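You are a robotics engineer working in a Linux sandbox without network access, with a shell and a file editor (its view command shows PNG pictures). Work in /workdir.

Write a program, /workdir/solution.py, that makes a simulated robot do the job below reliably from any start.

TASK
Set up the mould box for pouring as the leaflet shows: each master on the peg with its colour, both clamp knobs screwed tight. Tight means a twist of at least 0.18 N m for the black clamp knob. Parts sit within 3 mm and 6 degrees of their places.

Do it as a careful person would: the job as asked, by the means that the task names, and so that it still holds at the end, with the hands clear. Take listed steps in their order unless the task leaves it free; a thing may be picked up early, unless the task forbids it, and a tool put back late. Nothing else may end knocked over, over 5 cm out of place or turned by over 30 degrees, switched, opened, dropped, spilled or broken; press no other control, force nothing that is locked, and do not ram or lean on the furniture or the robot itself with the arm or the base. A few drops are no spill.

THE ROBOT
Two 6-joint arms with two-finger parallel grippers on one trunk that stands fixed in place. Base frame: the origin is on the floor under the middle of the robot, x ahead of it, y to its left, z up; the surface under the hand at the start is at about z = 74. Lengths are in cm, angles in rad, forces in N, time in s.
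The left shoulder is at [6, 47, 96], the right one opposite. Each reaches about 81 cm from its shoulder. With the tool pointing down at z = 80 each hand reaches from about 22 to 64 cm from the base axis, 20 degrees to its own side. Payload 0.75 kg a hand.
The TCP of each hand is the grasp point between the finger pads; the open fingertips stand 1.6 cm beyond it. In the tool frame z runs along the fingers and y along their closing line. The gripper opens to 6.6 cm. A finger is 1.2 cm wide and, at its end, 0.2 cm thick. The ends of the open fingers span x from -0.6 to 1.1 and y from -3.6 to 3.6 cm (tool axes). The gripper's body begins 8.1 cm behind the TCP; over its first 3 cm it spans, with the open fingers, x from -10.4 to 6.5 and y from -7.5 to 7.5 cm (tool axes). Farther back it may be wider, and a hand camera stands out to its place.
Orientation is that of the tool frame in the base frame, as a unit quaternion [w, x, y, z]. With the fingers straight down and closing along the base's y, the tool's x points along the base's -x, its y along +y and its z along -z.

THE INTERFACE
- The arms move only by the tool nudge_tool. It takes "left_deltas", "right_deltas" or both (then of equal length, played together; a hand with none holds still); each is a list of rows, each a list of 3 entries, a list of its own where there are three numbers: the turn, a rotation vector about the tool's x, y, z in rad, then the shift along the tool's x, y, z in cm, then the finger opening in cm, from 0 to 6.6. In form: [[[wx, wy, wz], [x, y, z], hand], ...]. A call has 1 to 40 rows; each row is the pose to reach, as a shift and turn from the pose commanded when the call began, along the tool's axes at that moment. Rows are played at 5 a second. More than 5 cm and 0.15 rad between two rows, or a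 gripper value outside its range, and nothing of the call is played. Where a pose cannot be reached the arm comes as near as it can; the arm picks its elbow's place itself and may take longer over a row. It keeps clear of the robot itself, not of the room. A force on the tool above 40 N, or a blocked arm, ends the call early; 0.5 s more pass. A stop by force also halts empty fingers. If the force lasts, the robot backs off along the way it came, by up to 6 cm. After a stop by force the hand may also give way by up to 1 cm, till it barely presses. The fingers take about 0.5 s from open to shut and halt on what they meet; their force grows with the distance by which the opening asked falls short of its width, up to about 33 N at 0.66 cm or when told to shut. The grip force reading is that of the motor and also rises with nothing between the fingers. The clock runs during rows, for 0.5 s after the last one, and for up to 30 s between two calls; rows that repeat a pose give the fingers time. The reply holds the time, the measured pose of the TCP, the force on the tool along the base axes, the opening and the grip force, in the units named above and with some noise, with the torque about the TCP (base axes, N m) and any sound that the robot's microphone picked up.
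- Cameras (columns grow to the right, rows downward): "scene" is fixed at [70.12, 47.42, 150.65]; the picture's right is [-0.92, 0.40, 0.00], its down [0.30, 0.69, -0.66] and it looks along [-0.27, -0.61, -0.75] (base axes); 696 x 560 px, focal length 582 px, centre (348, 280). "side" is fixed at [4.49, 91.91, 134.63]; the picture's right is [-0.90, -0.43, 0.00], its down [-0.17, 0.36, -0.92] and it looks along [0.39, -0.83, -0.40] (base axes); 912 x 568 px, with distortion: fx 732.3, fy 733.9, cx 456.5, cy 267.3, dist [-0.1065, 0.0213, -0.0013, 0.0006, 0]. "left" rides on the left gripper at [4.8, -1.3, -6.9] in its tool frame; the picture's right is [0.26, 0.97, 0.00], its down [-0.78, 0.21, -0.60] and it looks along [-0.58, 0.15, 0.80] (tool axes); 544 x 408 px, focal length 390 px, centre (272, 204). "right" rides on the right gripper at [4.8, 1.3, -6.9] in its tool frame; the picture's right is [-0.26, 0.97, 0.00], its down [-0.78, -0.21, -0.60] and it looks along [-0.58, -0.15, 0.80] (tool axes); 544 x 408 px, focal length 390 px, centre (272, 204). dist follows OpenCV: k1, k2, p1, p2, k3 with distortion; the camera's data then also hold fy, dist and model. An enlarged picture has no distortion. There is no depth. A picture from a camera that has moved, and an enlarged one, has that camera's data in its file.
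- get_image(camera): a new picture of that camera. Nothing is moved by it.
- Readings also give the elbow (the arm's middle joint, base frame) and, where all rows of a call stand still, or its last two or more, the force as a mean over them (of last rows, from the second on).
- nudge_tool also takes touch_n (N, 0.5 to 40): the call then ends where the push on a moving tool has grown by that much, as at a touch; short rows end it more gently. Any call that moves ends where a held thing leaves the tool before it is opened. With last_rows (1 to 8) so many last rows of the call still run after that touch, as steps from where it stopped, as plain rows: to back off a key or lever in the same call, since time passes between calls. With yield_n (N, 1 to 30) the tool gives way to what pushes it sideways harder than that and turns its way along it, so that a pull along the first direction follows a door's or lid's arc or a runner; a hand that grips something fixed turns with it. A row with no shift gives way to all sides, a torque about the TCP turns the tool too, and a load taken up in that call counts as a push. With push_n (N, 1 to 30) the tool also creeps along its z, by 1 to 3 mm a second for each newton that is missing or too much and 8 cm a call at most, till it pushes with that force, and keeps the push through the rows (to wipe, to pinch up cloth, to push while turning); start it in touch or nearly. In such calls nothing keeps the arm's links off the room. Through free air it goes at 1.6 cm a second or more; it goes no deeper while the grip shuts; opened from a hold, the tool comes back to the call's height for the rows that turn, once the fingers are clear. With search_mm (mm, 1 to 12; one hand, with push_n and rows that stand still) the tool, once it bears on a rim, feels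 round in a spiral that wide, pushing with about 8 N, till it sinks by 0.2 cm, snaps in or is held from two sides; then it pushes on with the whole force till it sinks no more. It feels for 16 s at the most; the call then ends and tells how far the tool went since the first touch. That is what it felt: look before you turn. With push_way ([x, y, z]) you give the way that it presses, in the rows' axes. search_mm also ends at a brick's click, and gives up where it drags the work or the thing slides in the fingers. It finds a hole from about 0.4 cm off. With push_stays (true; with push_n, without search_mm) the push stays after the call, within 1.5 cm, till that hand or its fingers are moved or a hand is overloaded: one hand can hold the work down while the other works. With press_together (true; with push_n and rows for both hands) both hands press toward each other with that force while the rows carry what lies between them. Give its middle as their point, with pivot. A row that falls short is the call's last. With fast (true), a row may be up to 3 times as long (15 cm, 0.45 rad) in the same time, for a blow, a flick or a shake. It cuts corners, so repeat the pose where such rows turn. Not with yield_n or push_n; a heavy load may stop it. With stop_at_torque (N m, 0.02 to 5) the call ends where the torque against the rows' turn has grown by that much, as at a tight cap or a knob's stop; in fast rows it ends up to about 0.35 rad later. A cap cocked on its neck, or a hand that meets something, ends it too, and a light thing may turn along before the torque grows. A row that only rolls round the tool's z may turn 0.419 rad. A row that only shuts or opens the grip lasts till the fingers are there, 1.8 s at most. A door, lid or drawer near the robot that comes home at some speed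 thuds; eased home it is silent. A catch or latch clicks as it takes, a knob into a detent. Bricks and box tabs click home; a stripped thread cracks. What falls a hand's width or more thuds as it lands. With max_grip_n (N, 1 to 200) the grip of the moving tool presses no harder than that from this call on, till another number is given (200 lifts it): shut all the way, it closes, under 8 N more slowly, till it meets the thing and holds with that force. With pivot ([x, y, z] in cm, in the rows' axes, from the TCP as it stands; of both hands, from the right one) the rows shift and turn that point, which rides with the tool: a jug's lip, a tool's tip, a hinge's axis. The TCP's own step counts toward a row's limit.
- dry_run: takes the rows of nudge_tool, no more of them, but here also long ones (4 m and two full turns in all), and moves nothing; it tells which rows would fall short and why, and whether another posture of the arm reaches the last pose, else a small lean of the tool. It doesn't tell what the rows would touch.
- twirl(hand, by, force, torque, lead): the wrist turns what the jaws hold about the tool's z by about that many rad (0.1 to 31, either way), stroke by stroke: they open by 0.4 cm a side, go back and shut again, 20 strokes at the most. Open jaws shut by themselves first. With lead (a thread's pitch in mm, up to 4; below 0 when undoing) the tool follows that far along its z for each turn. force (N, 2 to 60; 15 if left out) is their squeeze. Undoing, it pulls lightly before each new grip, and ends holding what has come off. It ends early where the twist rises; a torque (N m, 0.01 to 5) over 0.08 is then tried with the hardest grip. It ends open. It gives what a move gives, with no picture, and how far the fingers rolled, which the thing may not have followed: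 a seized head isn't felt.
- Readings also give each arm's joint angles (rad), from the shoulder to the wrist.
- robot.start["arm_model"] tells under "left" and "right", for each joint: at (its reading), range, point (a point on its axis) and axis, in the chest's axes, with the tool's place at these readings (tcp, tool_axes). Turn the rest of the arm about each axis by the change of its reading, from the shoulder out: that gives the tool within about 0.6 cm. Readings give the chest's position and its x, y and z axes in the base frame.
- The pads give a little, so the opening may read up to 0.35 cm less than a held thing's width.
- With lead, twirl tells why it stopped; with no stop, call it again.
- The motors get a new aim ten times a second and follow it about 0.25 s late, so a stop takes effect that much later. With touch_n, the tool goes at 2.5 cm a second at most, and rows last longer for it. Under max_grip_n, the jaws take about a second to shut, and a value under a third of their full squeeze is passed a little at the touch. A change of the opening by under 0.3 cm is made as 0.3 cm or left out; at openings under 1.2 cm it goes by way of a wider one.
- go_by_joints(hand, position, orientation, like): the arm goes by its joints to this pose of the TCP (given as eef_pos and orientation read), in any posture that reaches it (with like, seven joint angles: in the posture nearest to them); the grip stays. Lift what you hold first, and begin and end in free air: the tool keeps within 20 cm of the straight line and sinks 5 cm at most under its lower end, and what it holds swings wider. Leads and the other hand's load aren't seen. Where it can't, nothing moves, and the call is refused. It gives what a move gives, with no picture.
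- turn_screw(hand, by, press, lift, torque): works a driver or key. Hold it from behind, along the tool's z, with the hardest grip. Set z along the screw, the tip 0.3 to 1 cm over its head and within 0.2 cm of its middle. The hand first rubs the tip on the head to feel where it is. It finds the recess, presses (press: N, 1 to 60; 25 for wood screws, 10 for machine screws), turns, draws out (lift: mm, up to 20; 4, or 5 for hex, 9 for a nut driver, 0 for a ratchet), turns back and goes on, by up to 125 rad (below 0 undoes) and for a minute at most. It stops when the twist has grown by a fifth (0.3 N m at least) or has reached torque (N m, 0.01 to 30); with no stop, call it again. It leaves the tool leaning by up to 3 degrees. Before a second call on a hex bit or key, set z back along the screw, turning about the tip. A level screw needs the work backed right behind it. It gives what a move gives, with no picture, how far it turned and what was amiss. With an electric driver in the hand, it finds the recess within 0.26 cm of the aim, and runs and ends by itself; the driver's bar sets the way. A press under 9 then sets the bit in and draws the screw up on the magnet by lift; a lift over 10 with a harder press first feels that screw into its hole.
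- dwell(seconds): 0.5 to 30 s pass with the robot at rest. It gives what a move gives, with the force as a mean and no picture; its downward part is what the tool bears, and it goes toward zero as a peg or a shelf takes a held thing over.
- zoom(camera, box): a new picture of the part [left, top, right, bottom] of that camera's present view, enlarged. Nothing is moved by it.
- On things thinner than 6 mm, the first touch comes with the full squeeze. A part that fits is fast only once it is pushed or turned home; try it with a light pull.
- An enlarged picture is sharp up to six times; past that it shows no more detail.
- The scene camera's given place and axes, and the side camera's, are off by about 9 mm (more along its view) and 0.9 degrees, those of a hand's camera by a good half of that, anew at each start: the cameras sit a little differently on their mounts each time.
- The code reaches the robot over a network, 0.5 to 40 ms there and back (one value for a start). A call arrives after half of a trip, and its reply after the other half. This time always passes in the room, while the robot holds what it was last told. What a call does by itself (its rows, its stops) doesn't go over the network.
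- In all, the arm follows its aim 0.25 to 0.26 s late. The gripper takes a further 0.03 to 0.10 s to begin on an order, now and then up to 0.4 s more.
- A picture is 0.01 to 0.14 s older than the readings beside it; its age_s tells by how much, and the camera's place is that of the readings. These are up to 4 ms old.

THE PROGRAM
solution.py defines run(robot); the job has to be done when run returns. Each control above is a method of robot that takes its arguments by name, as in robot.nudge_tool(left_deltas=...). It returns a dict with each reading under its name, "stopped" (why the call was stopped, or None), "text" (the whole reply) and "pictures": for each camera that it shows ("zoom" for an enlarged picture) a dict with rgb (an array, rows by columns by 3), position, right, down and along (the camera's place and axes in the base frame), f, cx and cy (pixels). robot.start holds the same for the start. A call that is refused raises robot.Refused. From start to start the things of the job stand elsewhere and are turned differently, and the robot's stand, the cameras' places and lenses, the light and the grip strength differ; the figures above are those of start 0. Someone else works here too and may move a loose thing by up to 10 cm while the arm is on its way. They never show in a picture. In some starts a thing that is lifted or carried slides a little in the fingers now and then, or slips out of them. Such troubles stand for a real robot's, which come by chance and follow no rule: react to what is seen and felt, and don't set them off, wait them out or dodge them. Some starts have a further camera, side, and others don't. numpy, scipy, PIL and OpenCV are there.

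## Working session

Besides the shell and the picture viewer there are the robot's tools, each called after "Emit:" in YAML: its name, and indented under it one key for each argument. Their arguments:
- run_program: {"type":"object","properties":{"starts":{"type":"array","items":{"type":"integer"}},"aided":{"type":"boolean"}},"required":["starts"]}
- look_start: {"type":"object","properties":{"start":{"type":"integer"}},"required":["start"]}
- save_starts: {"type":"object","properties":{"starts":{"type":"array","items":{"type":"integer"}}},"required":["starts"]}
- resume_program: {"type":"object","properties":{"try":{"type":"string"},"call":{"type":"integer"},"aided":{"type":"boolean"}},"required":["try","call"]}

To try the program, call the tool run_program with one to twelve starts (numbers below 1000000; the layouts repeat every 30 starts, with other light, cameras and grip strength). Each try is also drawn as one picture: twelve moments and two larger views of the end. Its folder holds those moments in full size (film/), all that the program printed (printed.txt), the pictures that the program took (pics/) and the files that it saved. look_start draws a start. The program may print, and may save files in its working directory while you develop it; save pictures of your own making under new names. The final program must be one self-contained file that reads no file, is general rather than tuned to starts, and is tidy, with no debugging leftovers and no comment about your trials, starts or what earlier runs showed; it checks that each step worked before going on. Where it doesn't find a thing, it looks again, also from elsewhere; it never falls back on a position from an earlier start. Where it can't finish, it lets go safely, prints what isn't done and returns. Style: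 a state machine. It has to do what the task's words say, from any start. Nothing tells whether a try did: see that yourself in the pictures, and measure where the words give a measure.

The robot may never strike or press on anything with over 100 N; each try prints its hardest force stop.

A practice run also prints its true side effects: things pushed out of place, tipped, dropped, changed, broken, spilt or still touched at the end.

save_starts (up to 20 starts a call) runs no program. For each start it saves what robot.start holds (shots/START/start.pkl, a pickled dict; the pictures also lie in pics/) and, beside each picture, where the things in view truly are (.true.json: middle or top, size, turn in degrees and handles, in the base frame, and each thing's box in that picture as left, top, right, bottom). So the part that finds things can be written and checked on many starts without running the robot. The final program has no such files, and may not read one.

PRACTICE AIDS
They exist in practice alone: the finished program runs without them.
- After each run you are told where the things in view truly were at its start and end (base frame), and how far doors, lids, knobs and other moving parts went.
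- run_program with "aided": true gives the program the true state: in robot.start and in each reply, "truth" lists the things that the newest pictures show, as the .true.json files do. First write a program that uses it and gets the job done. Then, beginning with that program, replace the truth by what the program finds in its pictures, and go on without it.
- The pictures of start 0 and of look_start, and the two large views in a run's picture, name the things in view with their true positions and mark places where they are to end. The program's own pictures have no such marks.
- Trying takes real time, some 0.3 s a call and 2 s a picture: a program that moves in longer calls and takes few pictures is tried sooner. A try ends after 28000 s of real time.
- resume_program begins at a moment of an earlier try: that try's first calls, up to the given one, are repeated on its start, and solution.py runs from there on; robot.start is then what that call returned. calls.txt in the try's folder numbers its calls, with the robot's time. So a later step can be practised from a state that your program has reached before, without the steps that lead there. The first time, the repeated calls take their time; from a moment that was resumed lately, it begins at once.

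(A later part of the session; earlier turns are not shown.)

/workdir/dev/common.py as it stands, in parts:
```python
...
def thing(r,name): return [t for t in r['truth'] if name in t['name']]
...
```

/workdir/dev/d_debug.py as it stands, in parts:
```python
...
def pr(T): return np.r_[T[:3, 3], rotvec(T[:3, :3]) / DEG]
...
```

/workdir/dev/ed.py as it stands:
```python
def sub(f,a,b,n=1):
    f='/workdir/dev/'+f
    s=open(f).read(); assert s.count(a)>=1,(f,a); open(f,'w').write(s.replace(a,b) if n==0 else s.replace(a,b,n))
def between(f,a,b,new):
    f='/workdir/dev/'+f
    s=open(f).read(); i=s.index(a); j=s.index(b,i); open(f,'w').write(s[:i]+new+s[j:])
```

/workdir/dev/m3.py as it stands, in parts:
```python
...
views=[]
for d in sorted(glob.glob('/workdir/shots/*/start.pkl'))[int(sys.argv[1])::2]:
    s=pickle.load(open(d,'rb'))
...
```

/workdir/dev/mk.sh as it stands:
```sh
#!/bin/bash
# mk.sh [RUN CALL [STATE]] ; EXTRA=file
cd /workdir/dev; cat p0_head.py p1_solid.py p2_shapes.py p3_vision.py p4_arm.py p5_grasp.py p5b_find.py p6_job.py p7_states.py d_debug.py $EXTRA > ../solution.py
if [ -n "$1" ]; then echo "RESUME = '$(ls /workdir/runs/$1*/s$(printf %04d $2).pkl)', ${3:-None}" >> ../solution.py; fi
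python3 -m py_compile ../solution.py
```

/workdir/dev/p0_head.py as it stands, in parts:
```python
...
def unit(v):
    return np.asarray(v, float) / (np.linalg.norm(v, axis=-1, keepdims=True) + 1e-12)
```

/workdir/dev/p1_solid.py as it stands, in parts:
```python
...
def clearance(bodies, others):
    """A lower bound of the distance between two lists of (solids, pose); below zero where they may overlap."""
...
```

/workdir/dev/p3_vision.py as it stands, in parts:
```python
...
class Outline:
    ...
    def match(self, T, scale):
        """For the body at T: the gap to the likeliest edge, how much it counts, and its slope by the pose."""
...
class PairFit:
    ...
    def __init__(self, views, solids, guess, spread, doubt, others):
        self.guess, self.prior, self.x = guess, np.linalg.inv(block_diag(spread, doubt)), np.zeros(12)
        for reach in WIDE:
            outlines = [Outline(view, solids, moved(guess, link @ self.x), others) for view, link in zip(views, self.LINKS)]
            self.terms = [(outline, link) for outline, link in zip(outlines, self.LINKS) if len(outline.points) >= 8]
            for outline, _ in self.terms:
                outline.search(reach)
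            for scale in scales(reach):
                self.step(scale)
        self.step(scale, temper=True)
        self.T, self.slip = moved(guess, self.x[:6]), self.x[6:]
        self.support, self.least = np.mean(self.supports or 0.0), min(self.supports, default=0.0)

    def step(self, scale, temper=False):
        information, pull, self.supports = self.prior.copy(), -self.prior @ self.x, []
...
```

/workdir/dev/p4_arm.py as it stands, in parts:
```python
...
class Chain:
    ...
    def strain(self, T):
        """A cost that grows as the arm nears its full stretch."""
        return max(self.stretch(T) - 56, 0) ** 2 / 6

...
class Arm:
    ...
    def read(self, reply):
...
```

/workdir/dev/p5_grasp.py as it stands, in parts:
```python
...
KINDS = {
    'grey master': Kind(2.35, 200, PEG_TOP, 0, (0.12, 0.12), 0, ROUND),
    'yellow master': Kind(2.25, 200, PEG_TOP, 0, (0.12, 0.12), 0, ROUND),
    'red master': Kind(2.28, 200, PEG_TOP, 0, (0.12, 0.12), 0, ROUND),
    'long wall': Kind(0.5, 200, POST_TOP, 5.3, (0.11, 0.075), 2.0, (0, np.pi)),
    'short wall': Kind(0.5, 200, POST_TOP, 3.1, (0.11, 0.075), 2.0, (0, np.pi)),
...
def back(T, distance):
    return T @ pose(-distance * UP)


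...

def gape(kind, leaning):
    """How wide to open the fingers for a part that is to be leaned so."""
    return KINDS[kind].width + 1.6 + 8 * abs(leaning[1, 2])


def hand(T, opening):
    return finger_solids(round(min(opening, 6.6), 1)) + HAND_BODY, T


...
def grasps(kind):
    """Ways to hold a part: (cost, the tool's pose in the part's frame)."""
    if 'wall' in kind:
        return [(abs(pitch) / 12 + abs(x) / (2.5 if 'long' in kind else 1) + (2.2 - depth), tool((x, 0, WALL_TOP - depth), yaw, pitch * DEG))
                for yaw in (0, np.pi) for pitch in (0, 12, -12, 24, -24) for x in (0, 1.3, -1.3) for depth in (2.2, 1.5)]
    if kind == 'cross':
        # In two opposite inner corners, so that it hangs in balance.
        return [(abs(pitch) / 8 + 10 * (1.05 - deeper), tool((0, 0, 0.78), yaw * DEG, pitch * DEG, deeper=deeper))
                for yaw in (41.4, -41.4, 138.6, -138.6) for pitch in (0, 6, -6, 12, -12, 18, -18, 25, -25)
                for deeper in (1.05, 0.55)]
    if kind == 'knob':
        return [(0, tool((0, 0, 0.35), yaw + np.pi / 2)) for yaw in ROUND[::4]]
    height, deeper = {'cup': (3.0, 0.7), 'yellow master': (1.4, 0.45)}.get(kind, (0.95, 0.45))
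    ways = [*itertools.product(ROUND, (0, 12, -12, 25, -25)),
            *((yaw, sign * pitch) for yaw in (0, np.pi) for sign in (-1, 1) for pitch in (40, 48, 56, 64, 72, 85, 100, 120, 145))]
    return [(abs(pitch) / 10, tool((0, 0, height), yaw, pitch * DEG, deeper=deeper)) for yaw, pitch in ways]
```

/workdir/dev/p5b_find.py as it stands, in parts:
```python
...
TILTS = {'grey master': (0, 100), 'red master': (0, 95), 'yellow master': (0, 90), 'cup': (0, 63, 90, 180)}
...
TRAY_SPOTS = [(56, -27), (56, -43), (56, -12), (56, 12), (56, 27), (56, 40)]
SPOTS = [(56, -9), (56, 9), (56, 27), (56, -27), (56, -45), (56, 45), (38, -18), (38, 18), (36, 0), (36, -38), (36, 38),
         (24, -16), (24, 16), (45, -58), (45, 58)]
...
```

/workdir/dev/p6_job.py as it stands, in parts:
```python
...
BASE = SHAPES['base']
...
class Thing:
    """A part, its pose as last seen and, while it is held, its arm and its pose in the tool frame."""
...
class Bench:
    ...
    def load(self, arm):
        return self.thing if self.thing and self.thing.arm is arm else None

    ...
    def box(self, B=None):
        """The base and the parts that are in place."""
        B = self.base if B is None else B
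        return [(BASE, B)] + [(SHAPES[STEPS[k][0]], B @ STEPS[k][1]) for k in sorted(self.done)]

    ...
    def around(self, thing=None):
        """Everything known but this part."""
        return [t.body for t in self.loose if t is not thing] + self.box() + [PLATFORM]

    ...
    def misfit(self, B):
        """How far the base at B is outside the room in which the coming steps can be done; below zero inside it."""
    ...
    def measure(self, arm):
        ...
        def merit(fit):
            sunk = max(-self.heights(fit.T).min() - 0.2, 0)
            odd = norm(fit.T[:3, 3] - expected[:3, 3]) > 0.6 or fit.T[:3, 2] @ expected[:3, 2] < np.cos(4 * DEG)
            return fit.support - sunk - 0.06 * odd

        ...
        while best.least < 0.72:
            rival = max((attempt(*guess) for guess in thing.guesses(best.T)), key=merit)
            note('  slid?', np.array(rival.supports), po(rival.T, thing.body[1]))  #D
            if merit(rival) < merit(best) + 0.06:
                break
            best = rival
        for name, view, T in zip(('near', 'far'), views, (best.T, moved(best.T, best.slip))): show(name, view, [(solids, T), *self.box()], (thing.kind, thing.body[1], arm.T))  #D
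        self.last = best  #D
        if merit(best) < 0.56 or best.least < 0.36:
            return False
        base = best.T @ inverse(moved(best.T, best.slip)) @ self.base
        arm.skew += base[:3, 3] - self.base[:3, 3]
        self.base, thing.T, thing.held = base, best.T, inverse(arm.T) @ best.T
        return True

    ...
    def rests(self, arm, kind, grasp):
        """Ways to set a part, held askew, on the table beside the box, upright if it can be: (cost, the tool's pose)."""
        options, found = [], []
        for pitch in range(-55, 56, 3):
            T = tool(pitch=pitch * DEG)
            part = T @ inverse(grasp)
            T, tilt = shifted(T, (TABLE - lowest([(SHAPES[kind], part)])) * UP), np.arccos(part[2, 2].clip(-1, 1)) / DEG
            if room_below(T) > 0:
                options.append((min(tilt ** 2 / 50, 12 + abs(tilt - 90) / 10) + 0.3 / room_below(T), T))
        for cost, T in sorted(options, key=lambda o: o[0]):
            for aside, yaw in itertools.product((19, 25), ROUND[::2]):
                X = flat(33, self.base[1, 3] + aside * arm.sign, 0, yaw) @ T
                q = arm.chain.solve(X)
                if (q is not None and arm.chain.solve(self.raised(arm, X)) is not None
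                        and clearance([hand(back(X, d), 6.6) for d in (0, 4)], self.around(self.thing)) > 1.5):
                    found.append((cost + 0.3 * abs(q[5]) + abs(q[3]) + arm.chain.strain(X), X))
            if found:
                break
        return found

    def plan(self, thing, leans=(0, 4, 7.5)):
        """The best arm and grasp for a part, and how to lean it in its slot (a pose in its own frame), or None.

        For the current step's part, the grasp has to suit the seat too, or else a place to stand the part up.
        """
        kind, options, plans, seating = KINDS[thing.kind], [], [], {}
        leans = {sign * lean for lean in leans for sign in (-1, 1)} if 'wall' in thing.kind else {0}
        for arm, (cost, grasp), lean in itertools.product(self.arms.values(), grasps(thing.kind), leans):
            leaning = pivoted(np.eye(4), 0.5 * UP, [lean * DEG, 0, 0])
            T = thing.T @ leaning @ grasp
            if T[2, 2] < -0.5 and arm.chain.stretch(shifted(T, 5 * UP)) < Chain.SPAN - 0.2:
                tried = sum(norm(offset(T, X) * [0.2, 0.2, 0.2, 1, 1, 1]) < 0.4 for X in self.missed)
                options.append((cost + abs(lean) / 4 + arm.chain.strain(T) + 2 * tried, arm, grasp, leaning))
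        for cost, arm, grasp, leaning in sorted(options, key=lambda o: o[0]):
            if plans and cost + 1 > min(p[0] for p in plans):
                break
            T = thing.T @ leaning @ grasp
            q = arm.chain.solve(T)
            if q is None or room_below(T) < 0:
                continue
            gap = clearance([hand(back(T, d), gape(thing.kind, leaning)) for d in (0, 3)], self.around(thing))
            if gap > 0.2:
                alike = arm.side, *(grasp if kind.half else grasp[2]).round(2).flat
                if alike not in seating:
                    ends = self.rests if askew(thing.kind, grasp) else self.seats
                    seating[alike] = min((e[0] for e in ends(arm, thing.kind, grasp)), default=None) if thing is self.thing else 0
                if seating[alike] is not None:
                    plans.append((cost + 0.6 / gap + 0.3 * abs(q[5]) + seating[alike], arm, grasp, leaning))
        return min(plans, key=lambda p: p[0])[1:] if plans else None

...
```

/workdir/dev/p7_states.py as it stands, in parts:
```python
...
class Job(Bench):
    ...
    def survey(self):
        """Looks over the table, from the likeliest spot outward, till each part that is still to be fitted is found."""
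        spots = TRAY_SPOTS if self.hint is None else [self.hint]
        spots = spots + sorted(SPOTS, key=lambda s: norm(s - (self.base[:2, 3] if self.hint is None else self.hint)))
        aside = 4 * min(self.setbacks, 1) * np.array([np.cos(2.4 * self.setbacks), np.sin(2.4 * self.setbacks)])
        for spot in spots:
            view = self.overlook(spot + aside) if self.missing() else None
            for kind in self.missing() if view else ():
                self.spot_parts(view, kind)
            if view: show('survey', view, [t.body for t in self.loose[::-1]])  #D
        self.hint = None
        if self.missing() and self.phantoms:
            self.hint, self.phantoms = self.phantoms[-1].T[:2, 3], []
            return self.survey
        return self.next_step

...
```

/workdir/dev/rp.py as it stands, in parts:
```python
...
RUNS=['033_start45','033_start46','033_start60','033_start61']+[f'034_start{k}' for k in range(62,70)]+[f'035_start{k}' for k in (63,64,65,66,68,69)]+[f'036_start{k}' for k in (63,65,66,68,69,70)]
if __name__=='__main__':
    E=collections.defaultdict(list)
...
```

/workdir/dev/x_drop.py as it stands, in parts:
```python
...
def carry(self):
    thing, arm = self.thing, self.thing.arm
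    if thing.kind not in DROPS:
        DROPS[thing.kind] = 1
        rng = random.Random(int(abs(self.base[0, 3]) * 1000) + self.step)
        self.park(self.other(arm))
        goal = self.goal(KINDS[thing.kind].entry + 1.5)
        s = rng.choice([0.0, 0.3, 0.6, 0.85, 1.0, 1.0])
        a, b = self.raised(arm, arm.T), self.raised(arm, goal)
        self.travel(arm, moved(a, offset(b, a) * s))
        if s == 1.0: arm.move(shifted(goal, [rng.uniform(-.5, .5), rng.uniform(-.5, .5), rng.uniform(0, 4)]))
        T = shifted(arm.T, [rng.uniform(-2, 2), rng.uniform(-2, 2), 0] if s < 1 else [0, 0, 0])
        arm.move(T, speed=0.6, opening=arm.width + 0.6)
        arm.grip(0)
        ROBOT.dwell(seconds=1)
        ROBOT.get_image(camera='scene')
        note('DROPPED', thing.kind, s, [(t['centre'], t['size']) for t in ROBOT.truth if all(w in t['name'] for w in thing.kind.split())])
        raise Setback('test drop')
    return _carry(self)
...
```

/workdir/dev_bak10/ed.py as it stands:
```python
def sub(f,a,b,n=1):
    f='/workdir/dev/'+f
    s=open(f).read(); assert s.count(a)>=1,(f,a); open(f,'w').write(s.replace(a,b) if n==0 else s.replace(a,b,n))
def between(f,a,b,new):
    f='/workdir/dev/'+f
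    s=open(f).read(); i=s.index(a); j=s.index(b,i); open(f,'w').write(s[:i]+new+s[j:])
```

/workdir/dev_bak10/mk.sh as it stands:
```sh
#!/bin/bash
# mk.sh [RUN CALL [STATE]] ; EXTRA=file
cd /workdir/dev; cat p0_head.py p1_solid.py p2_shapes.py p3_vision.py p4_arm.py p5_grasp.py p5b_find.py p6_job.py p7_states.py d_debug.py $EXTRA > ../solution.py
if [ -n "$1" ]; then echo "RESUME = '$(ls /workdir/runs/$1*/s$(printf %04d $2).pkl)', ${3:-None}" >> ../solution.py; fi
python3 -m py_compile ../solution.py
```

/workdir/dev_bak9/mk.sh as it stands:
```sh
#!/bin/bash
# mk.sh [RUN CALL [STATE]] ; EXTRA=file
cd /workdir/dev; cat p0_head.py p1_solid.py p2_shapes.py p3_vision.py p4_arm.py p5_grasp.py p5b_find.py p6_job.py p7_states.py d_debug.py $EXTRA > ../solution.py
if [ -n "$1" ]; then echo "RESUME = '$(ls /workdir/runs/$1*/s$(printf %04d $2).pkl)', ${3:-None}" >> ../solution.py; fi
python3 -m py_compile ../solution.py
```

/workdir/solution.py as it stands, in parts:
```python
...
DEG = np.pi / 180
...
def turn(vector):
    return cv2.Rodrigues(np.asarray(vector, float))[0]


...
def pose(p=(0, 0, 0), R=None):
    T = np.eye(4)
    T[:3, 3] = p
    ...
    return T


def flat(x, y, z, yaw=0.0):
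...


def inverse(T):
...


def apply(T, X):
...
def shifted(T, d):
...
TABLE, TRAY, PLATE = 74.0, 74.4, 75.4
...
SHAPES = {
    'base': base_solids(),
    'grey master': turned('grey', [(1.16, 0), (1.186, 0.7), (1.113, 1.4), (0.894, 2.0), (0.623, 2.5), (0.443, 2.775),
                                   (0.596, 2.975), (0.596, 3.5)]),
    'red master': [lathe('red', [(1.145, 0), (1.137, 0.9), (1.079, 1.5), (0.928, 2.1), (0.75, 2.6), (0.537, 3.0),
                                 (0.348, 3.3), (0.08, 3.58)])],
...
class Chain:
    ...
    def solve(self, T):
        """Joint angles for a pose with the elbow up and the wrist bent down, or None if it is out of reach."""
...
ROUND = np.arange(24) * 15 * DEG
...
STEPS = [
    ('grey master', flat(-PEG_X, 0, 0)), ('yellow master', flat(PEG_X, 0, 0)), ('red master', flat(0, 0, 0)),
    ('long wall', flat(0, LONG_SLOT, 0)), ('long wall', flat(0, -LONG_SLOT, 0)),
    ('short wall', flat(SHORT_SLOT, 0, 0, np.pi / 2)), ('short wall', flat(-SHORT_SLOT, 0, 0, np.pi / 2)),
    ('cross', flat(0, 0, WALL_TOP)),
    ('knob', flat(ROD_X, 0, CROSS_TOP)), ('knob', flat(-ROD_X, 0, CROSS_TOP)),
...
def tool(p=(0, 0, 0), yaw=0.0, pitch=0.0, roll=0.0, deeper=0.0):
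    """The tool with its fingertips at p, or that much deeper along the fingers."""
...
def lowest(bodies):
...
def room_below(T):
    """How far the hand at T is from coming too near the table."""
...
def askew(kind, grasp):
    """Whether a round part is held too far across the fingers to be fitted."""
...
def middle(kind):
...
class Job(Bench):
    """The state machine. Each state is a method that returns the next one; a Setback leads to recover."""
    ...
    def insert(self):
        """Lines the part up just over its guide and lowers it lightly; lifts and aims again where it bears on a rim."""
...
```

```bash
cd /workdir && ls runs/042_start77 | grep "survey.jpg" | tail -32 | head -3; ./l 042_start77 580 600 | grep "==" | head -4; ./v 042_start78 2 520 30 31; cat > dev/ck.py <<'E'
import glob,re,sys,numpy as np,collections
R=collections.defaultdict(list)
for d in sorted(sum((glob.glob(f'runs/{p}*') for p in sys.argv[1:]),[])):
    try: L=open(d+'/log.txt').read().split('\n')
    except: continue
    for i,l in enumerate(L):
        m=re.match(r'\s*([\d.]+) measure (.*?) \[(.*?)\] \[(.*?)\]',l)
        if m:
            j=i+1; s=np.array(m[3].split(),float)
            while 'slid?' in L[j]: j+=1
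            if 'CHECK' in L[j] and len(s)==2: R[m[2]].append(s)
            elif 'CHECK' in L[j]: print(d,m[1],m[2],s)
for k,v in R.items():
    v=np.array(v); print(k,len(v),'near',np.sort(v[:,0])[:6],np.median(v[:,0]),'far',np.sort(v[:,1])[:8],np.median(v[:,1]))
E
python3 dev/ck.py 036 037_start7[12456] 035_start6[3459] 033
```

```text
v080_survey.jpg
v081_survey.jpg
v082_survey.jpg
 586.3 == next_step call 200 cpu 298 v75
 586.3 == pick call 200 cpu 298 v75
 586.3 == recover call 200 cpu 299 v75
 594.0 == bring_base call 202 cpu 300 v75
grey master 19 near [0.5  0.64 0.65 0.65 0.7  0.7 ] 0.88 far [0.65 0.7  0.78 0.87 0.88 0.88 0.9  0.9 ] 0.93
yellow master 19 near [0.82 0.92 0.92 0.92 0.97 0.97] 0.97 far [0.81 0.82 0.82 0.89 0.9  0.91 0.93 0.93] 0.97
red master 19 near [0.88 0.91 0.95 0.96 1.   1.  ] 1.0 far [0.83 0.83 0.85 0.9  0.91 0.96 0.96 0.97] 1.0
long wall 39 near [0.59 0.62 0.62 0.66 0.66 0.67] 0.84 far [0.33 0.6  0.73 0.74 0.74 0.74 0.76 0.76] 0.84
short wall 38 near [0.6  0.6  0.62 0.65 0.65 0.66] 0.875 far [0.61 0.62 0.65 0.69 0.71 0.71 0.73 0.74] 0.885
cross 19 near [0.67 0.7  0.74 0.8  0.83 0.85] 0.88 far [0.72 0.72 0.75 0.76 0.91 0.92 0.92 0.93] 0.94
cup 17 near [0.17 0.53 0.86 0.87 0.87 0.88] 0.91 far [0.45 0.72 0.84 0.85 0.86 0.87 0.87 0.88] 0.88
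knob 30 near [0.4  0.43 0.45 0.51 0.52 0.58] 0.8200000000000001 far [0.73 0.74 0.77 0.77 0.88 0.88 0.88 0.89] 0.955
```

View /workdir/pics/a.png

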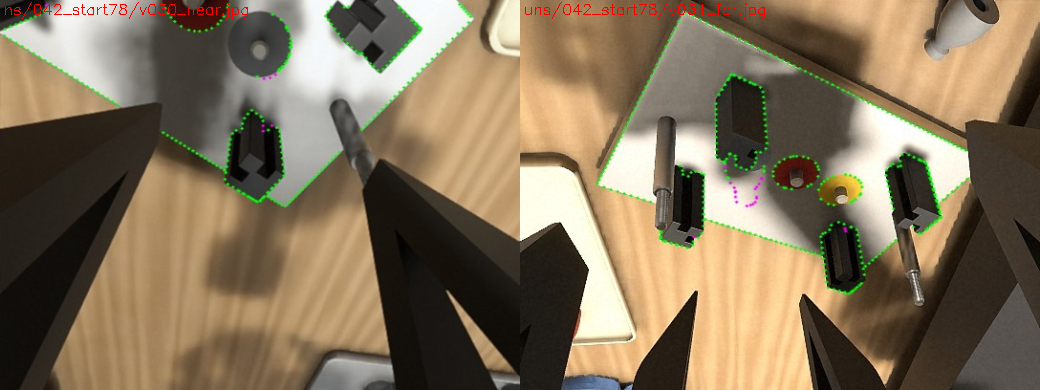

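```bash
cd /workdir/dev && python3 - <<'E'
from ed import *
sub('p3_vision.py', '''        self.support, self.least = np.mean(self.supports or 0.0), min(self.supports, default=0.0)
''', '''        self.support, self.least = np.mean(self.supports or 0.0), min(self.supports, default=0.0)
        self.far = self.supports[-1] if len(outlines[1].points) >= 8 else 0.0
''')
sub('p6_job.py', '''        if merit(best) < 0.56 or best.least < 0.36:
''', '''        # From above, a master's disc looks like the master itself, so a part in its place must show from the side.
        if merit(best) < 0.56 or best.least < 0.36 or (thing.placed and best.far < 0.55):
''')
E
cd .. && ./dev/mk.sh && cat > dev/h1.py <<'E'
import sys,pickle,glob,time,os
os.chdir('/tmp'); sys.path.insert(0,'/workdir')
import solution as S
from solution import *
class Rb:
    Refused=KeyError
    start=pickle.load(open(sorted(glob.glob('/workdir/shots/*/start.pkl'))[0],'rb'))
def job(base):
    j=Job(Rb); j.base=flat(base[0],base[1],PLATE,base[2]*DEG); j.step=0; return j
def lie(kind,x,y,yaw,tilt,floor=TABLE):
    T=pose(R=turn([0,0,yaw*DEG])@turn([0,tilt*DEG,0]))
    return shifted(T,np.r_[[x,y]-apply(T,middle(kind))[:2],floor-lowest([(SHAPES[kind],T)])])
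def trial(j,kind,T):
    j.step=[k for k,_ in STEPS].index(kind); j.done=set(range(j.step))
    t=Thing(kind,T); j.thing=t; j.loose=[t]; t0=time.time(); p=j.plan(t)
    if p is None: return 'none',time.time()-t0
    arm,g,_=p; X=T@g
    r=min(j.rests(arm,kind,g),key=lambda r:r[0]) if askew(kind,g) else None
    return (arm.side,round(np.arccos(-g[2,2])/DEG),'lean',round(np.arccos(-X[2,2])/DEG),'end tilt',r and round(np.arccos((r[1]@inverse(g))[2,2].clip(-1,1))/DEG),round(time.time()-t0,1))
if __name__=='__main__':
    j=job((30.1,0.7,151))
    for yaw in range(0,360,45): print(yaw,trial(j,'yellow master',lie('yellow master',33,25.7,yaw,92)))
    arm=j.arms['left']
    for pitch in (-40,50):
        print(pitch,[None if (q:=arm.chain.solve(tool((33,25,75),yaw,pitch*DEG))) is None else tuple((q[3:]).round(1).tolist()) for yaw in ROUND[::2]], room_below(tool((33,25,75),0,pitch*DEG)))
    print(arm.chain.low,arm.chain.high)
E
python3 dev/h1.py
```

```text
0 ('left', 48, 'lean', 44, 'end tilt', 8, 2.1)
45 ('left', 48, 'lean', 44, 'end tilt', 8, 1.8)
90 ('left', 56, 'lean', 36, 'end tilt', 16, 4.9)
135 ('left', 85, 'lean', 7, 'end tilt', 90, 4.2)
180 ('left', 72, 'lean', 20, 'end tilt', 19, 4.2)
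225 ('left', 64, 'lean', 28, 'end tilt', 14, 2.8)
270 ('left', 48, 'lean', 44, 'end tilt', 8, 1.7)
315 ('left', 56, 'lean', 36, 'end tilt', 6, 0.8)
-40 [(0.3, 1.4, 0.3), (0.6, 1.2, 0.5), (0.9, 0.9, 0.6), None, None, None, None, (-1.1, 0.8, -0.6), (-0.7, 1.1, -0.6), (-0.4, 1.3, -0.4), (-0.2, 1.5, -0.2), (0.1, 1.5, 0.1)] 0.39210677218648016
50 [None, (-1.2, 1.0, 2.7), (-0.7, 1.2, 2.6), (-0.5, 1.5, 2.7), (-0.2, 1.7, 3.0), None, (0.4, 1.6, -2.8), (0.6, 1.4, -2.7), (1.0, 1.1, -2.7), None, None, None] 0.302570030373289
[-3.05 -1.82  0.03 -3.05 -1.83 -3.05] [3.05 1.22 3.11 3.05 2.2  3.05]
```

```bash
cd /workdir/dev && python3 - <<'E'
from ed import *
sub('p6_job.py', '''                    found.append((cost + 0.3 * abs(q[5]) + abs(q[3]) + arm.chain.strain(X), X))
''', '''                    # A part that still lies is stood up best if it points away from the shoulder.
                    away = (X @ inverse(grasp))[:2, 2] @ unit((X[:3, 3] - arm.chain.shoulder)[:2])
                    found.append((cost + 0.3 * abs(q[5]) + abs(q[3]) + 2 * (1 - away) * (cost > 12), X))
''')
E
cd .. && ./dev/mk.sh && ./v 042_start77 3 420 74 75 20 && cat > dev/h2.py <<'E'
from h1 import *
for base,T in (((27,1.6,-83),pose([22.45,3.41,76.95],turn(np.array([-134.4,9.38,112.36])*DEG))),((31.1,2.2,144),None)):
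    j=job(base)
    if T is None: continue
    print(trial(j,'grey master',T), pr(inverse(j.base)@T), (inverse(j.base)@T)[:3,2])
    for c,g in grasps('grey master'):
        X=T@g
        if X[2,2]<-0.5:
            print(round(c*10),X[2,2].round(2),[a.chain.solve(X) is not None for a in j.arms.values()],round(room_below(X),2),[round(clearance([hand(back(X,d),w) for d in (0,3)],[b]),2) for b in j.around(j.thing) for w in (3.95,3.0)])
E
cd dev && python3 h2.py
```

```text
('none', 0.255812406539917) [ -2.35  -4.3    1.55  88.47  67.9  -73.5 ] [-0.25 -0.95 -0.18]
48 -0.61 [True, True] -1.23 [np.float64(-0.25), np.float64(-0.02), np.float64(-13.06), np.float64(-13.06)]
56 -0.72 [True, True] 0.75 [np.float64(-0.27), np.float64(-0.14), np.float64(-10.97), np.float64(-10.97)]
64 -0.81 [True, True] 2.1 [np.float64(-0.38), np.float64(-0.25), np.float64(-8.43), np.float64(-8.43)]
72 -0.88 [True, True] 2.11 [np.float64(-0.49), np.float64(-0.36), np.float64(-6.95), np.float64(-6.95)]
85 -0.96 [True, True] 2.16 [np.float64(-0.77), np.float64(-0.66), np.float64(-3.87), np.float64(-3.87)]
100 -1.0 [True, True] 2.25 [np.float64(-1.13), np.float64(-0.67), np.float64(0.67), np.float64(0.67)]
120 -0.94 [True, True] 2.09 [np.float64(-0.94), np.float64(-0.51), 3.0, 3.0]
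145 -0.71 [True, True] 1.98 [np.float64(-0.75), np.float64(-0.53), np.float64(2.94), np.float64(2.94)]
48 -0.61 [True, True] 1.4 [np.float64(-0.32), np.float64(0.02), np.float64(-12.64), np.float64(-12.64)]
56 -0.72 [True, True] 1.98 [np.float64(-0.33), np.float64(-0.09), np.float64(-10.47), np.float64(-10.47)]
64 -0.81 [True, True] 2.0 [np.float64(-0.34), np.float64(-0.2), np.float64(-7.87), np.float64(-7.87)]
72 -0.88 [True, True] 2.04 [np.float64(-0.43), np.float64(-0.31), np.float64(-4.88), np.float64(-4.88)]
85 -0.96 [True, True] 2.12 [np.float64(-1.02), np.float64(-0.56), np.float64(-1.06), np.float64(-1.06)]
100 -1.0 [True, True] 2.25 [np.float64(-1.14), np.float64(-0.68), np.float64(0.79), np.float64(0.79)]
120 -0.94 [True, True] 2.14 [np.float64(-1.05), np.float64(-0.66), np.float64(1.55), np.float64(1.55)]
145 -0.71 [True, True] 0.62 [np.float64(-0.9), np.float64(-0.45), 3.0, 3.0]
```

View /workdir/pics/a.png

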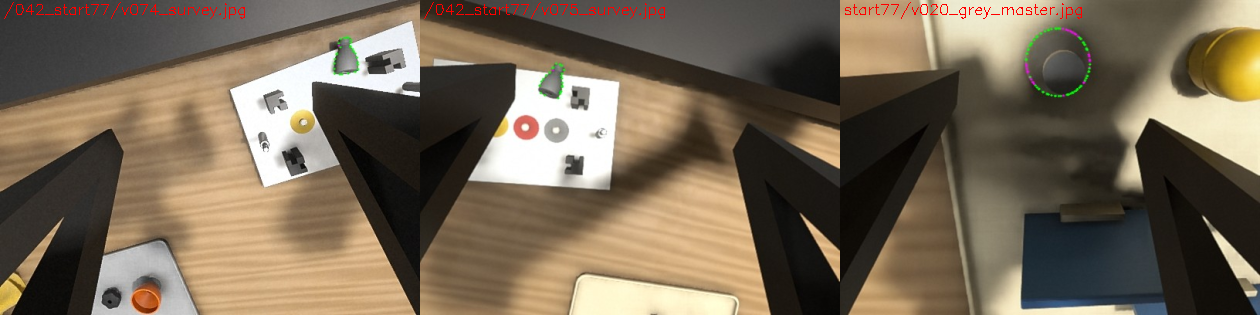

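```bash
cd /workdir/dev && python3 - <<'E'
from ed import *
sub('p5_grasp.py', '''    ways = [*itertools.product(ROUND, (0, 12, -12, 25, -25)),
            *((yaw, sign * pitch) for yaw in (0, np.pi) for sign in (-1, 1) for pitch in (40, 48, 56, 64, 72, 85, 100, 120, 145))]
    return [(abs(pitch) / 10, tool((0, 0, height), yaw, pitch * DEG, deeper=deeper)) for yaw, pitch in ways]
''', '''    standing = [(abs(pitch) / 10, yaw, pitch) for yaw in ROUND for pitch in (0, 12, -12, 25, -25)]
    lying = [(pitch / 10 + abs(aside) / 8, yaw + aside * DEG, sign * pitch) for yaw in (0, np.pi) for sign in (-1, 1)
             for aside in (0, 12, -12, 24, -24, 36, -36) for pitch in (40, 48, 56, 64, 72, 85, 100, 120, 145)]
    return [(cost, tool((0, 0, height), yaw, pitch * DEG, deeper=deeper)) for cost, yaw, pitch in standing + lying]
''')
sub('p7_states.py', '''        spots = TRAY_SPOTS if self.hint is None else [self.hint]
''', '''        spots = TRAY_SPOTS if self.hint is None else [self.hint + step for step in ROUNDABOUT]
''')
sub('p5b_find.py', '''SPOTS = [(56, -9)''', '''ROUNDABOUT = [(0, 0), *((9 * np.cos(a), 9 * np.sin(a)) for a in ROUND[::4])]
SPOTS = [(56, -9)''')
E
cd .. && ./dev/mk.sh && cat > dev/h3.py <<'E'
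from h1 import *
import random
rng=random.Random(1); n=0; res=collections.Counter(); t0=time.time()
if len(sys.argv)>1: exec(sys.argv[1])
while n<40:
    j=job((rng.uniform(27,32),rng.uniform(-5,5),rng.uniform(0,360)))
    if j.misfit(j.base)>0: continue
    kind=rng.choice(['grey master','grey master','yellow master','red master']); k=[q for q,_ in STEPS].index(kind); j.done=set(range(k))
    p=apply(j.base,[rng.uniform(-9.5,9.5),rng.uniform(-5.8,5.8),0])
    T=lie(kind,p[0],p[1],rng.uniform(0,360),TILTS[kind][1],PLATE+0.06)
    g=clearance([(SHAPES[kind],T)],[(BASE[4:],j.base)]+j.box()[1:])
    if g<0 or (n%2 and g>0.15): continue
    n+=1; r=trial(j,kind,T); res[n%2==0, r[0]=='none']+=1
    if r[0]=='none' and len(sys.argv)<2: print(kind,pr(inverse(j.base)@T)[:2],(inverse(j.base)@T)[:2,2],round(g,2))
print('(touching, none):',sorted(res.items()),time.time()-t0)
E
cd dev && python3 h3.py
```

```text
grey master [-4.21 -1.65] [ 0.77 -0.61] 0.04
yellow master [6.52 1.26] [ 0.09 -1.  ] 0.09
grey master [4.4  0.27] [ 0.98 -0.07] 0.0
grey master [-6.14  1.51] [0.98 0.05] 0.03
yellow master [ 7.17 -5.8 ] [0.67 0.74] 0.01
yellow master [ 6.58 -1.67] [-1.   0.1] 0.05
grey master [-3.3  -0.79] [ 0.48 -0.86] 0.1
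yellow master [ 6.8  -2.33] [-0.39  0.92] 0.13
yellow master [10.63 -3.39] [-0.97 -0.23] 0.33
grey master [-3.01  4.34] [ 0.51 -0.84] 0.97
grey master [-2.34  3.12] [ 0.   -0.98] 0.09
yellow master [-1.57  1.21] [-0.6  0.8] 0.1
red master [-2.54 -2.42] [-0.64 -0.77] 0.08
yellow master [7.23 1.09] [-0.93 -0.38] 0.1
red master [-5.63  6.79] [-0.78 -0.62] 0.05
grey master [ 6.71 -6.93] [-0.74  0.65] 0.03
yellow master [6.14 0.75] [-0.09 -1.  ] 0.03
grey master [ 4.14 -0.17] [0.97 0.16] 0.05
grey master [ 2.37 -5.63] [-0.25  0.95] 1.48
grey master [-4.03 -6.35] [0.12 0.98] 0.09
grey master [-7.29  6.36] [ 0.89 -0.42] 0.03
(touching, none): [((False, False), 11), ((False, True), 9), ((True, False), 8), ((True, True), 12)] 99.32891798019409
```

```bash
cd /workdir/dev && python3 - <<'E'
from ed import *
sub('p5_grasp.py', '''def gape(kind, leaning):
    """How wide to open the fingers for a part that is to be leaned so."""
    return KINDS[kind].width + 1.6 + 8 * abs(leaning[1, 2])
''', '''def gape(kind, grasp, leaning):
    """How wide to open the fingers for a part that is to be held and leaned so."""
    return KINDS[kind].width + (1.0 if askew(kind, grasp) else 1.6 + 8 * abs(leaning[1, 2]))
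''')
sub('p7_states.py', "gape(thing.kind, leaning)", "gape(thing.kind, grasp, leaning)")
sub('p6_job.py', "gape(thing.kind, leaning)", "gape(thing.kind, grasp, leaning)")
sub('p6_job.py', '''            if gap > 0.2:
                alike''', '''            if gap > (-0.4 if askew(thing.kind, grasp) else 0.2):  # a fallen part may take a squeeze past a post
                cost += 0.6 / gap if gap > 0.2 else 5 - 10 * gap
                alike''')
sub('p6_job.py', "plans.append((cost + 0.6 / gap + 0.3", "plans.append((cost + 0.3")
E
cd .. && ./dev/mk.sh && cd dev && python3 h3.py
```

```text
grey master [4.4  0.27] [ 0.98 -0.07] 0.0
grey master [-6.14  1.51] [0.98 0.05] 0.03
yellow master [ 7.17 -5.8 ] [0.67 0.74] 0.01
(touching, none): [((False, False), 18), ((False, True), 2), ((True, False), 19), ((True, True), 1)] 158.72036790847778
```

```bash
cd /workdir && sed -i 's/rng.choice(\[0.0, 0.3/rng.choice([0.15, 0.3/' dev/x_drop.py && EXTRA=x_drop.py ./dev/mk.sh && python3 dev/lint.py
```

```text
undefined {} {'get_image': 2040, '__dict__': 2022}
unused ['run'] ['LAGS']
```

Emit:
run_program:
  starts: [77,78,80,81]
  aided: true

```text
start 77: the program ran to its end; ended at 382 s after 234 calls; force stops 0; side effects: none; picture: runs/043_start77/film.png
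truly, at the start (base frame, cm): mould box base middle [51.4, -5.6, 78.4], turned -79.0 degrees; grey nozzle master middle [48.0, 15.8, 76.1], turned -90.0 degrees; red nose master middle [48.0, 28.2, 76.2], turned -90.0 degrees; yellow tank master middle [48.0, 22.0, 76.2], turned -90.0 degrees; long mould wall middle [66.0, 25.5, 77.0], turned -90.0 degrees; short mould wall middle [55.5, 27.5, 77.0], turned -90.0 degrees; long mould wall middle [61.0, 25.5, 77.0], turned -90.0 degrees; short mould wall middle [55.5, 17.5, 77.0], turned -90.0 degrees; green clamp cross middle [61.1, -31.4, 75.7], turned -83.0 degrees; orange pouring cup middle [47.5, -27.1, 76.3], turned -83.0 degrees; black clamp knob middle [48.3, -33.8, 75.2], turned -83.0 degrees; black clamp knob middle [49.1, -40.0, 75.2], turned -83.0 degrees; cream mould tray middle [56.0, 22.0, 74.7], turned -90.0 degrees; grey mould tray middle [54.2, -32.3, 74.8], turned -83.0 degrees; blue t-shirt middle [53.7, 50.8, 78.6], its own corners (two of the hem, then the upper outer ends) [[54.3, 53.5, 78.6], [44.5, 49.6, 74.1], [52.2, 53.3, 74.1], [60.3, 39.2, 74.1]], the middle of its top edge [52.7, 47.7, 74.7], 12% lying open
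truly, at the end (base frame, cm): mould box base middle [28.4, 1.1, 78.4], turned -83.0 degrees; grey nozzle master middle [28.0, 4.5, 77.1], turned 138.0 degrees; red nose master middle [28.4, 1.2, 77.2], turned -95.0 degrees; yellow tank master middle [28.8, -2.3, 77.2], turned -62.0 degrees; long mould wall middle [66.0, 25.5, 77.0], turned -90.0 degrees; short mould wall middle [55.5, 27.5, 77.0], turned -90.0 degrees; long mould wall middle [61.0, 25.5, 77.0], turned -90.0 degrees; short mould wall middle [55.5, 17.5, 77.0], turned -90.0 degrees; green clamp cross middle [61.1, -31.4, 75.7], turned -83.0 degrees; orange pouring cup middle [47.5, -27.1, 76.3], turned -83.0 degrees; black clamp knob middle [48.3, -33.8, 75.2], turned -83.0 degrees; black clamp knob middle [49.1, -40.0, 75.2], turned -83.0 degrees; grey mould tray middle [54.2, -32.3, 74.8], turned -83.0 degrees; blue t-shirt middle [53.7, 50.8, 78.6], its own corners (two of the hem, then the upper outer ends) [[54.3, 53.5, 78.6], [44.5, 49.6, 74.1], [52.2, 53.3, 74.1], [60.3, 39.2, 74.1]], the middle of its top edge [52.7, 47.7, 74.7], 12% lying open; yellow duster middle [49.3, -57.6, 75.6], its own corners [[53.8, -54.3, 74.1], [60.3, -63.0, 74.1], [39.9, -53.6, 74.5], [38.1, -50.3, 75.1]], 24% lying open; cream mould tray middle [56.0, 22.0, 74.7], turned -90.0 degrees
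Setback: stopped in row 10 (right hand): the held thing left the tool; the commanded pose is now the measured one
Setback: stopped in row 16 (right hand): the held thing left the tool; the commanded pose is now the measured one
Setback: test drop
Setback: the grey master is not to be seen in the hand
Setback: test drop
Setback: test drop
The mould box is set up.

start 78: the program ran to its end; ended at 939 s after 311 calls; force stops 0; side effects: none; picture: runs/043_start78/film.png
truly, at the start (base frame, cm): mould box base middle [51.7, -13.9, 78.4], turned 172.0 degrees; grey nozzle master middle [48.3, 4.9, 76.1], turned -89.0 degrees; red nose master middle [48.1, 17.3, 76.2], turned -89.0 degrees; yellow tank master middle [48.2, 11.1, 76.2], turned -89.0 degrees; long mould wall middle [66.2, 14.8, 77.0], turned -89.0 degrees; short mould wall middle [55.6, 16.7, 77.0], turned -89.0 degrees; long mould wall middle [61.2, 14.8, 77.0], turned -89.0 degrees; short mould wall middle [55.7, 6.7, 77.0], turned -89.0 degrees; green clamp cross middle [61.7, -38.8, 75.7], turned -96.0 degrees; orange pouring cup middle [49.4, -31.3, 76.3], turned -96.0 degrees; black clamp knob middle [48.7, -38.1, 75.2], turned -96.0 degrees; black clamp knob middle [48.0, -44.2, 75.2], turned -96.0 degrees; grey mould tray middle [54.7, -38.0, 74.8], turned -96.0 degrees; cream mould tray middle [56.2, 11.2, 74.7], turned -89.0 degrees
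truly, at the end (base frame, cm): mould box base middle [30.1, 1.0, 78.4], turned 152.0 degrees; grey nozzle master middle [38.6, -1.2, 76.4], turned -98.0 degrees; red nose master middle [48.1, 17.3, 76.2], turned -89.0 degrees; yellow tank master middle [48.2, 11.1, 76.2], turned -89.0 degrees; long mould wall middle [66.2, 14.8, 77.0], turned -89.0 degrees; short mould wall middle [55.6, 16.7, 77.0], turned -89.0 degrees; long mould wall middle [61.2, 14.8, 77.0], turned -89.0 degrees; short mould wall middle [55.7, 6.7, 77.0], turned -89.0 degrees; green clamp cross middle [61.6, -38.8, 75.7], turned -96.0 degrees; orange pouring cup middle [49.3, -31.5, 76.3], turned -96.0 degrees; black clamp knob middle [48.6, -38.2, 75.2], turned -96.0 degrees; black clamp knob middle [48.0, -44.3, 75.2], turned -96.0 degrees; blue t-shirt middle [53.7, 40.8, 78.6], its own corners (two of the hem, then the upper outer ends) [[54.3, 43.5, 78.6], [44.5, 39.6, 74.1], [52.2, 43.3, 74.1], [60.3, 29.2, 74.1]], the middle of its top edge [52.7, 37.7, 74.7], 12% lying open; grey mould tray middle [54.7, -38.1, 74.8], turned -96.0 degrees; cream mould tray middle [56.2, 11.2, 74.7], turned -89.0 degrees; yellow duster middle [49.3, -67.6, 75.6], its own corners [[53.8, -64.3, 74.1], [60.3, -73.0, 74.1], [39.9, -63.6, 74.5], [38.1, -60.3, 75.1]], 24% lying open
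Setback: test drop
Setback: the grey master is not to be seen in its place
Setback: the grey master is not to be seen in its place
Setback: the grey master is not to be seen in its place
Setback: the grey master is not to be seen
Setback: no grasp on the grey master
Setback: no grasp on the grey master
Setback: the grey master is not to be seen
Setback: the grey master is not to be seen
Setback: no grasp on the grey master
Not done: grey master, yellow master, red master, long wall, long wall, short wall, short wall, cross, knob, knob, cup

start 80: the program ran to its end; ended at 529 s after 335 calls; force stops 0; side effects: none; picture: runs/043_start80/film.png
truly, at the start (base frame, cm): mould box base middle [52.7, 0.6, 78.4], turned -69.0 degrees; grey nozzle master middle [48.0, 20.8, 76.1], turned -90.0 degrees; red nose master middle [48.0, 33.2, 76.2], turned -90.0 degrees; yellow tank master middle [48.0, 27.0, 76.2], turned -90.0 degrees; long mould wall middle [66.0, 30.5, 77.0], turned -90.0 degrees; short mould wall middle [55.5, 32.5, 77.0], turned -90.0 degrees; long mould wall middle [61.0, 30.5, 77.0], turned -90.0 degrees; short mould wall middle [55.5, 22.5, 77.0], turned -90.0 degrees; green clamp cross middle [61.0, -30.6, 75.7], turned -99.0 degrees; orange pouring cup middle [49.1, -22.7, 76.3], turned -99.0 degrees; black clamp knob middle [48.1, -29.4, 75.2], turned -99.0 degrees; black clamp knob middle [47.1, -35.5, 75.2], turned -99.0 degrees; cream mould tray middle [56.0, 27.0, 74.7], turned -90.0 degrees
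truly, at the end (base frame, cm): mould box base middle [28.3, 3.1, 78.4], turned -56.0 degrees; grey nozzle master middle [26.4, 5.9, 77.1], turned 57.0 degrees; red nose master middle [28.3, 3.1, 77.2], turned -153.0 degrees; yellow tank master middle [30.2, 0.2, 77.2], turned 77.0 degrees; long mould wall middle [65.6, 30.4, 77.0], turned -91.0 degrees; short mould wall middle [55.2, 32.5, 77.0], turned -91.0 degrees; long mould wall middle [60.6, 30.5, 77.0], turned -91.0 degrees; short mould wall middle [54.7, 22.5, 77.0], turned -91.0 degrees; green clamp cross middle [61.0, -30.6, 75.7], turned -99.0 degrees; orange pouring cup middle [49.1, -22.7, 76.3], turned -99.0 degrees; black clamp knob middle [48.1, -29.4, 75.2], turned -99.0 degrees; black clamp knob middle [47.1, -35.5, 75.2], turned -99.0 degrees; grey mould tray middle [54.1, -29.5, 74.8], turned -99.0 degrees; yellow duster middle [49.3, -52.6, 75.6], its own corners [[53.8, -49.2, 74.1], [60.3, -57.9, 74.1], [39.9, -48.6, 74.5], [38.1, -45.3, 75.1]], 24% lying open; cream mould tray middle [55.6, 27.1, 74.7], turned -91.0 degrees; blue t-shirt middle [53.7, 55.8, 78.6], its own corners (two of the hem, then the upper outer ends) [[54.2, 58.5, 78.6], [44.5, 54.6, 74.1], [52.1, 58.4, 74.1], [60.2, 44.3, 74.1]], the middle of its top edge [52.7, 52.7, 74.7], 12% lying open
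Setback: stopped in row 12 (left hand): the held thing left the tool; the commanded pose is now the measured one
Setback: the base is not where it was
Setback: test drop
Setback: missed the grey master
Setback: no grasp on the grey master
Setback: stopped in row 1 (left hand): the held thing left the tool; the commanded pose is now the measured one
Setback: test drop
Setback: test drop
The mould box is set up.

start 81: the program ran to its end; ended at 450 s after 252 calls; force stops 0; side effects: none; picture: runs/043_start81/film.png
truly, at the start (base frame, cm): mould box base middle [57.4, -5.2, 78.4], turned -94.0 degrees; grey nozzle master middle [48.0, 15.8, 76.1], turned -90.0 degrees; red nose master middle [48.0, 28.2, 76.2], turned -90.0 degrees; yellow tank master middle [48.0, 22.0, 76.2], turned -90.0 degrees; long mould wall middle [66.0, 25.5, 77.0], turned -90.0 degrees; short mould wall middle [55.5, 27.5, 77.0], turned -90.0 degrees; long mould wall middle [61.0, 25.5, 77.0], turned -90.0 degrees; short mould wall middle [55.5, 17.5, 77.0], turned -90.0 degrees; green clamp cross middle [61.6, -29.4, 75.7], turned -91.0 degrees; orange pouring cup middle [48.7, -23.2, 76.3], turned -91.0 degrees; black clamp knob middle [48.6, -30.0, 75.2], turned -91.0 degrees; black clamp knob middle [48.5, -36.2, 75.2], turned -91.0 degrees; cream mould tray middle [56.0, 22.0, 74.7], turned -90.0 degrees; grey mould tray middle [54.6, -29.3, 74.8], turned -91.0 degrees; blue t-shirt middle [53.7, 50.8, 78.6], its own corners (two of the hem, then the upper outer ends) [[54.3, 53.5, 78.6], [44.5, 49.6, 74.1], [52.2, 53.3, 74.1], [60.3, 39.2, 74.1]], the middle of its top edge [52.7, 47.7, 74.7], 12% lying open
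truly, at the end (base frame, cm): mould box base middle [28.8, 1.2, 78.4], turned -108.0 degrees; grey nozzle master middle [29.9, 4.4, 77.1], turned -27.0 degrees; red nose master middle [48.0, 28.2, 76.2], turned -90.0 degrees; yellow tank master middle [30.9, 21.1, 75.2], turned -113.0 degrees; long mould wall middle [66.0, 25.5, 77.0], turned -90.0 degrees; short mould wall middle [55.5, 27.5, 77.0], turned -90.0 degrees; long mould wall middle [61.0, 25.5, 77.0], turned -90.0 degrees; short mould wall middle [55.5, 17.5, 77.0], turned -90.0 degrees; green clamp cross middle [61.3, -29.9, 75.7], turned -89.0 degrees; orange pouring cup middle [47.9, -24.6, 76.3], turned -87.0 degrees; black clamp knob middle [48.3, -30.8, 75.2], turned -89.0 degrees; black clamp knob middle [48.4, -37.0, 75.2], turned -89.0 degrees; blue t-shirt middle [53.7, 50.8, 78.6], its own corners (two of the hem, then the upper outer ends) [[54.3, 53.5, 78.6], [44.5, 49.6, 74.1], [52.2, 53.3, 74.1], [60.3, 39.2, 74.1]], the middle of its top edge [52.7, 47.7, 74.7], 12% lying open; grey mould tray middle [54.1, -30.4, 74.8], turned -87.0 degrees; yellow duster middle [49.3, -57.6, 75.6], its own corners [[53.8, -54.3, 74.1], [60.3, -63.0, 74.1], [39.9, -53.6, 74.5], [38.1, -50.3, 75.1]], 24% lying open; cream mould tray middle [56.0, 22.0, 74.7], turned -90.0 degrees
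Setback: stopped in row 13 (right hand): the held thing left the tool; the commanded pose is now the measured one
Setback: test drop
Setback: stopped in row 5 (left hand): the held thing left the tool; the commanded pose is now the measured one
Setback: the grey master is not to be seen in its place
Setback: the grey master is not to be seen in its place
Setback: the grey master is not to be seen in its place
Setback: test drop
Setback: a pose is out of reach
Setback: a pose is out of reach
Setback: a pose is out of reach
Setback: a pose is out of reach
Setback: a pose is out of reach
Setback: a pose is out of reach
Setback: a pose is out of reach
Setback: a pose is out of reach
Setback: a pose is out of reach
Not done: yellow master, red master, long wall, long wall, short wall, short wall, cross, knob, knob, cup
```

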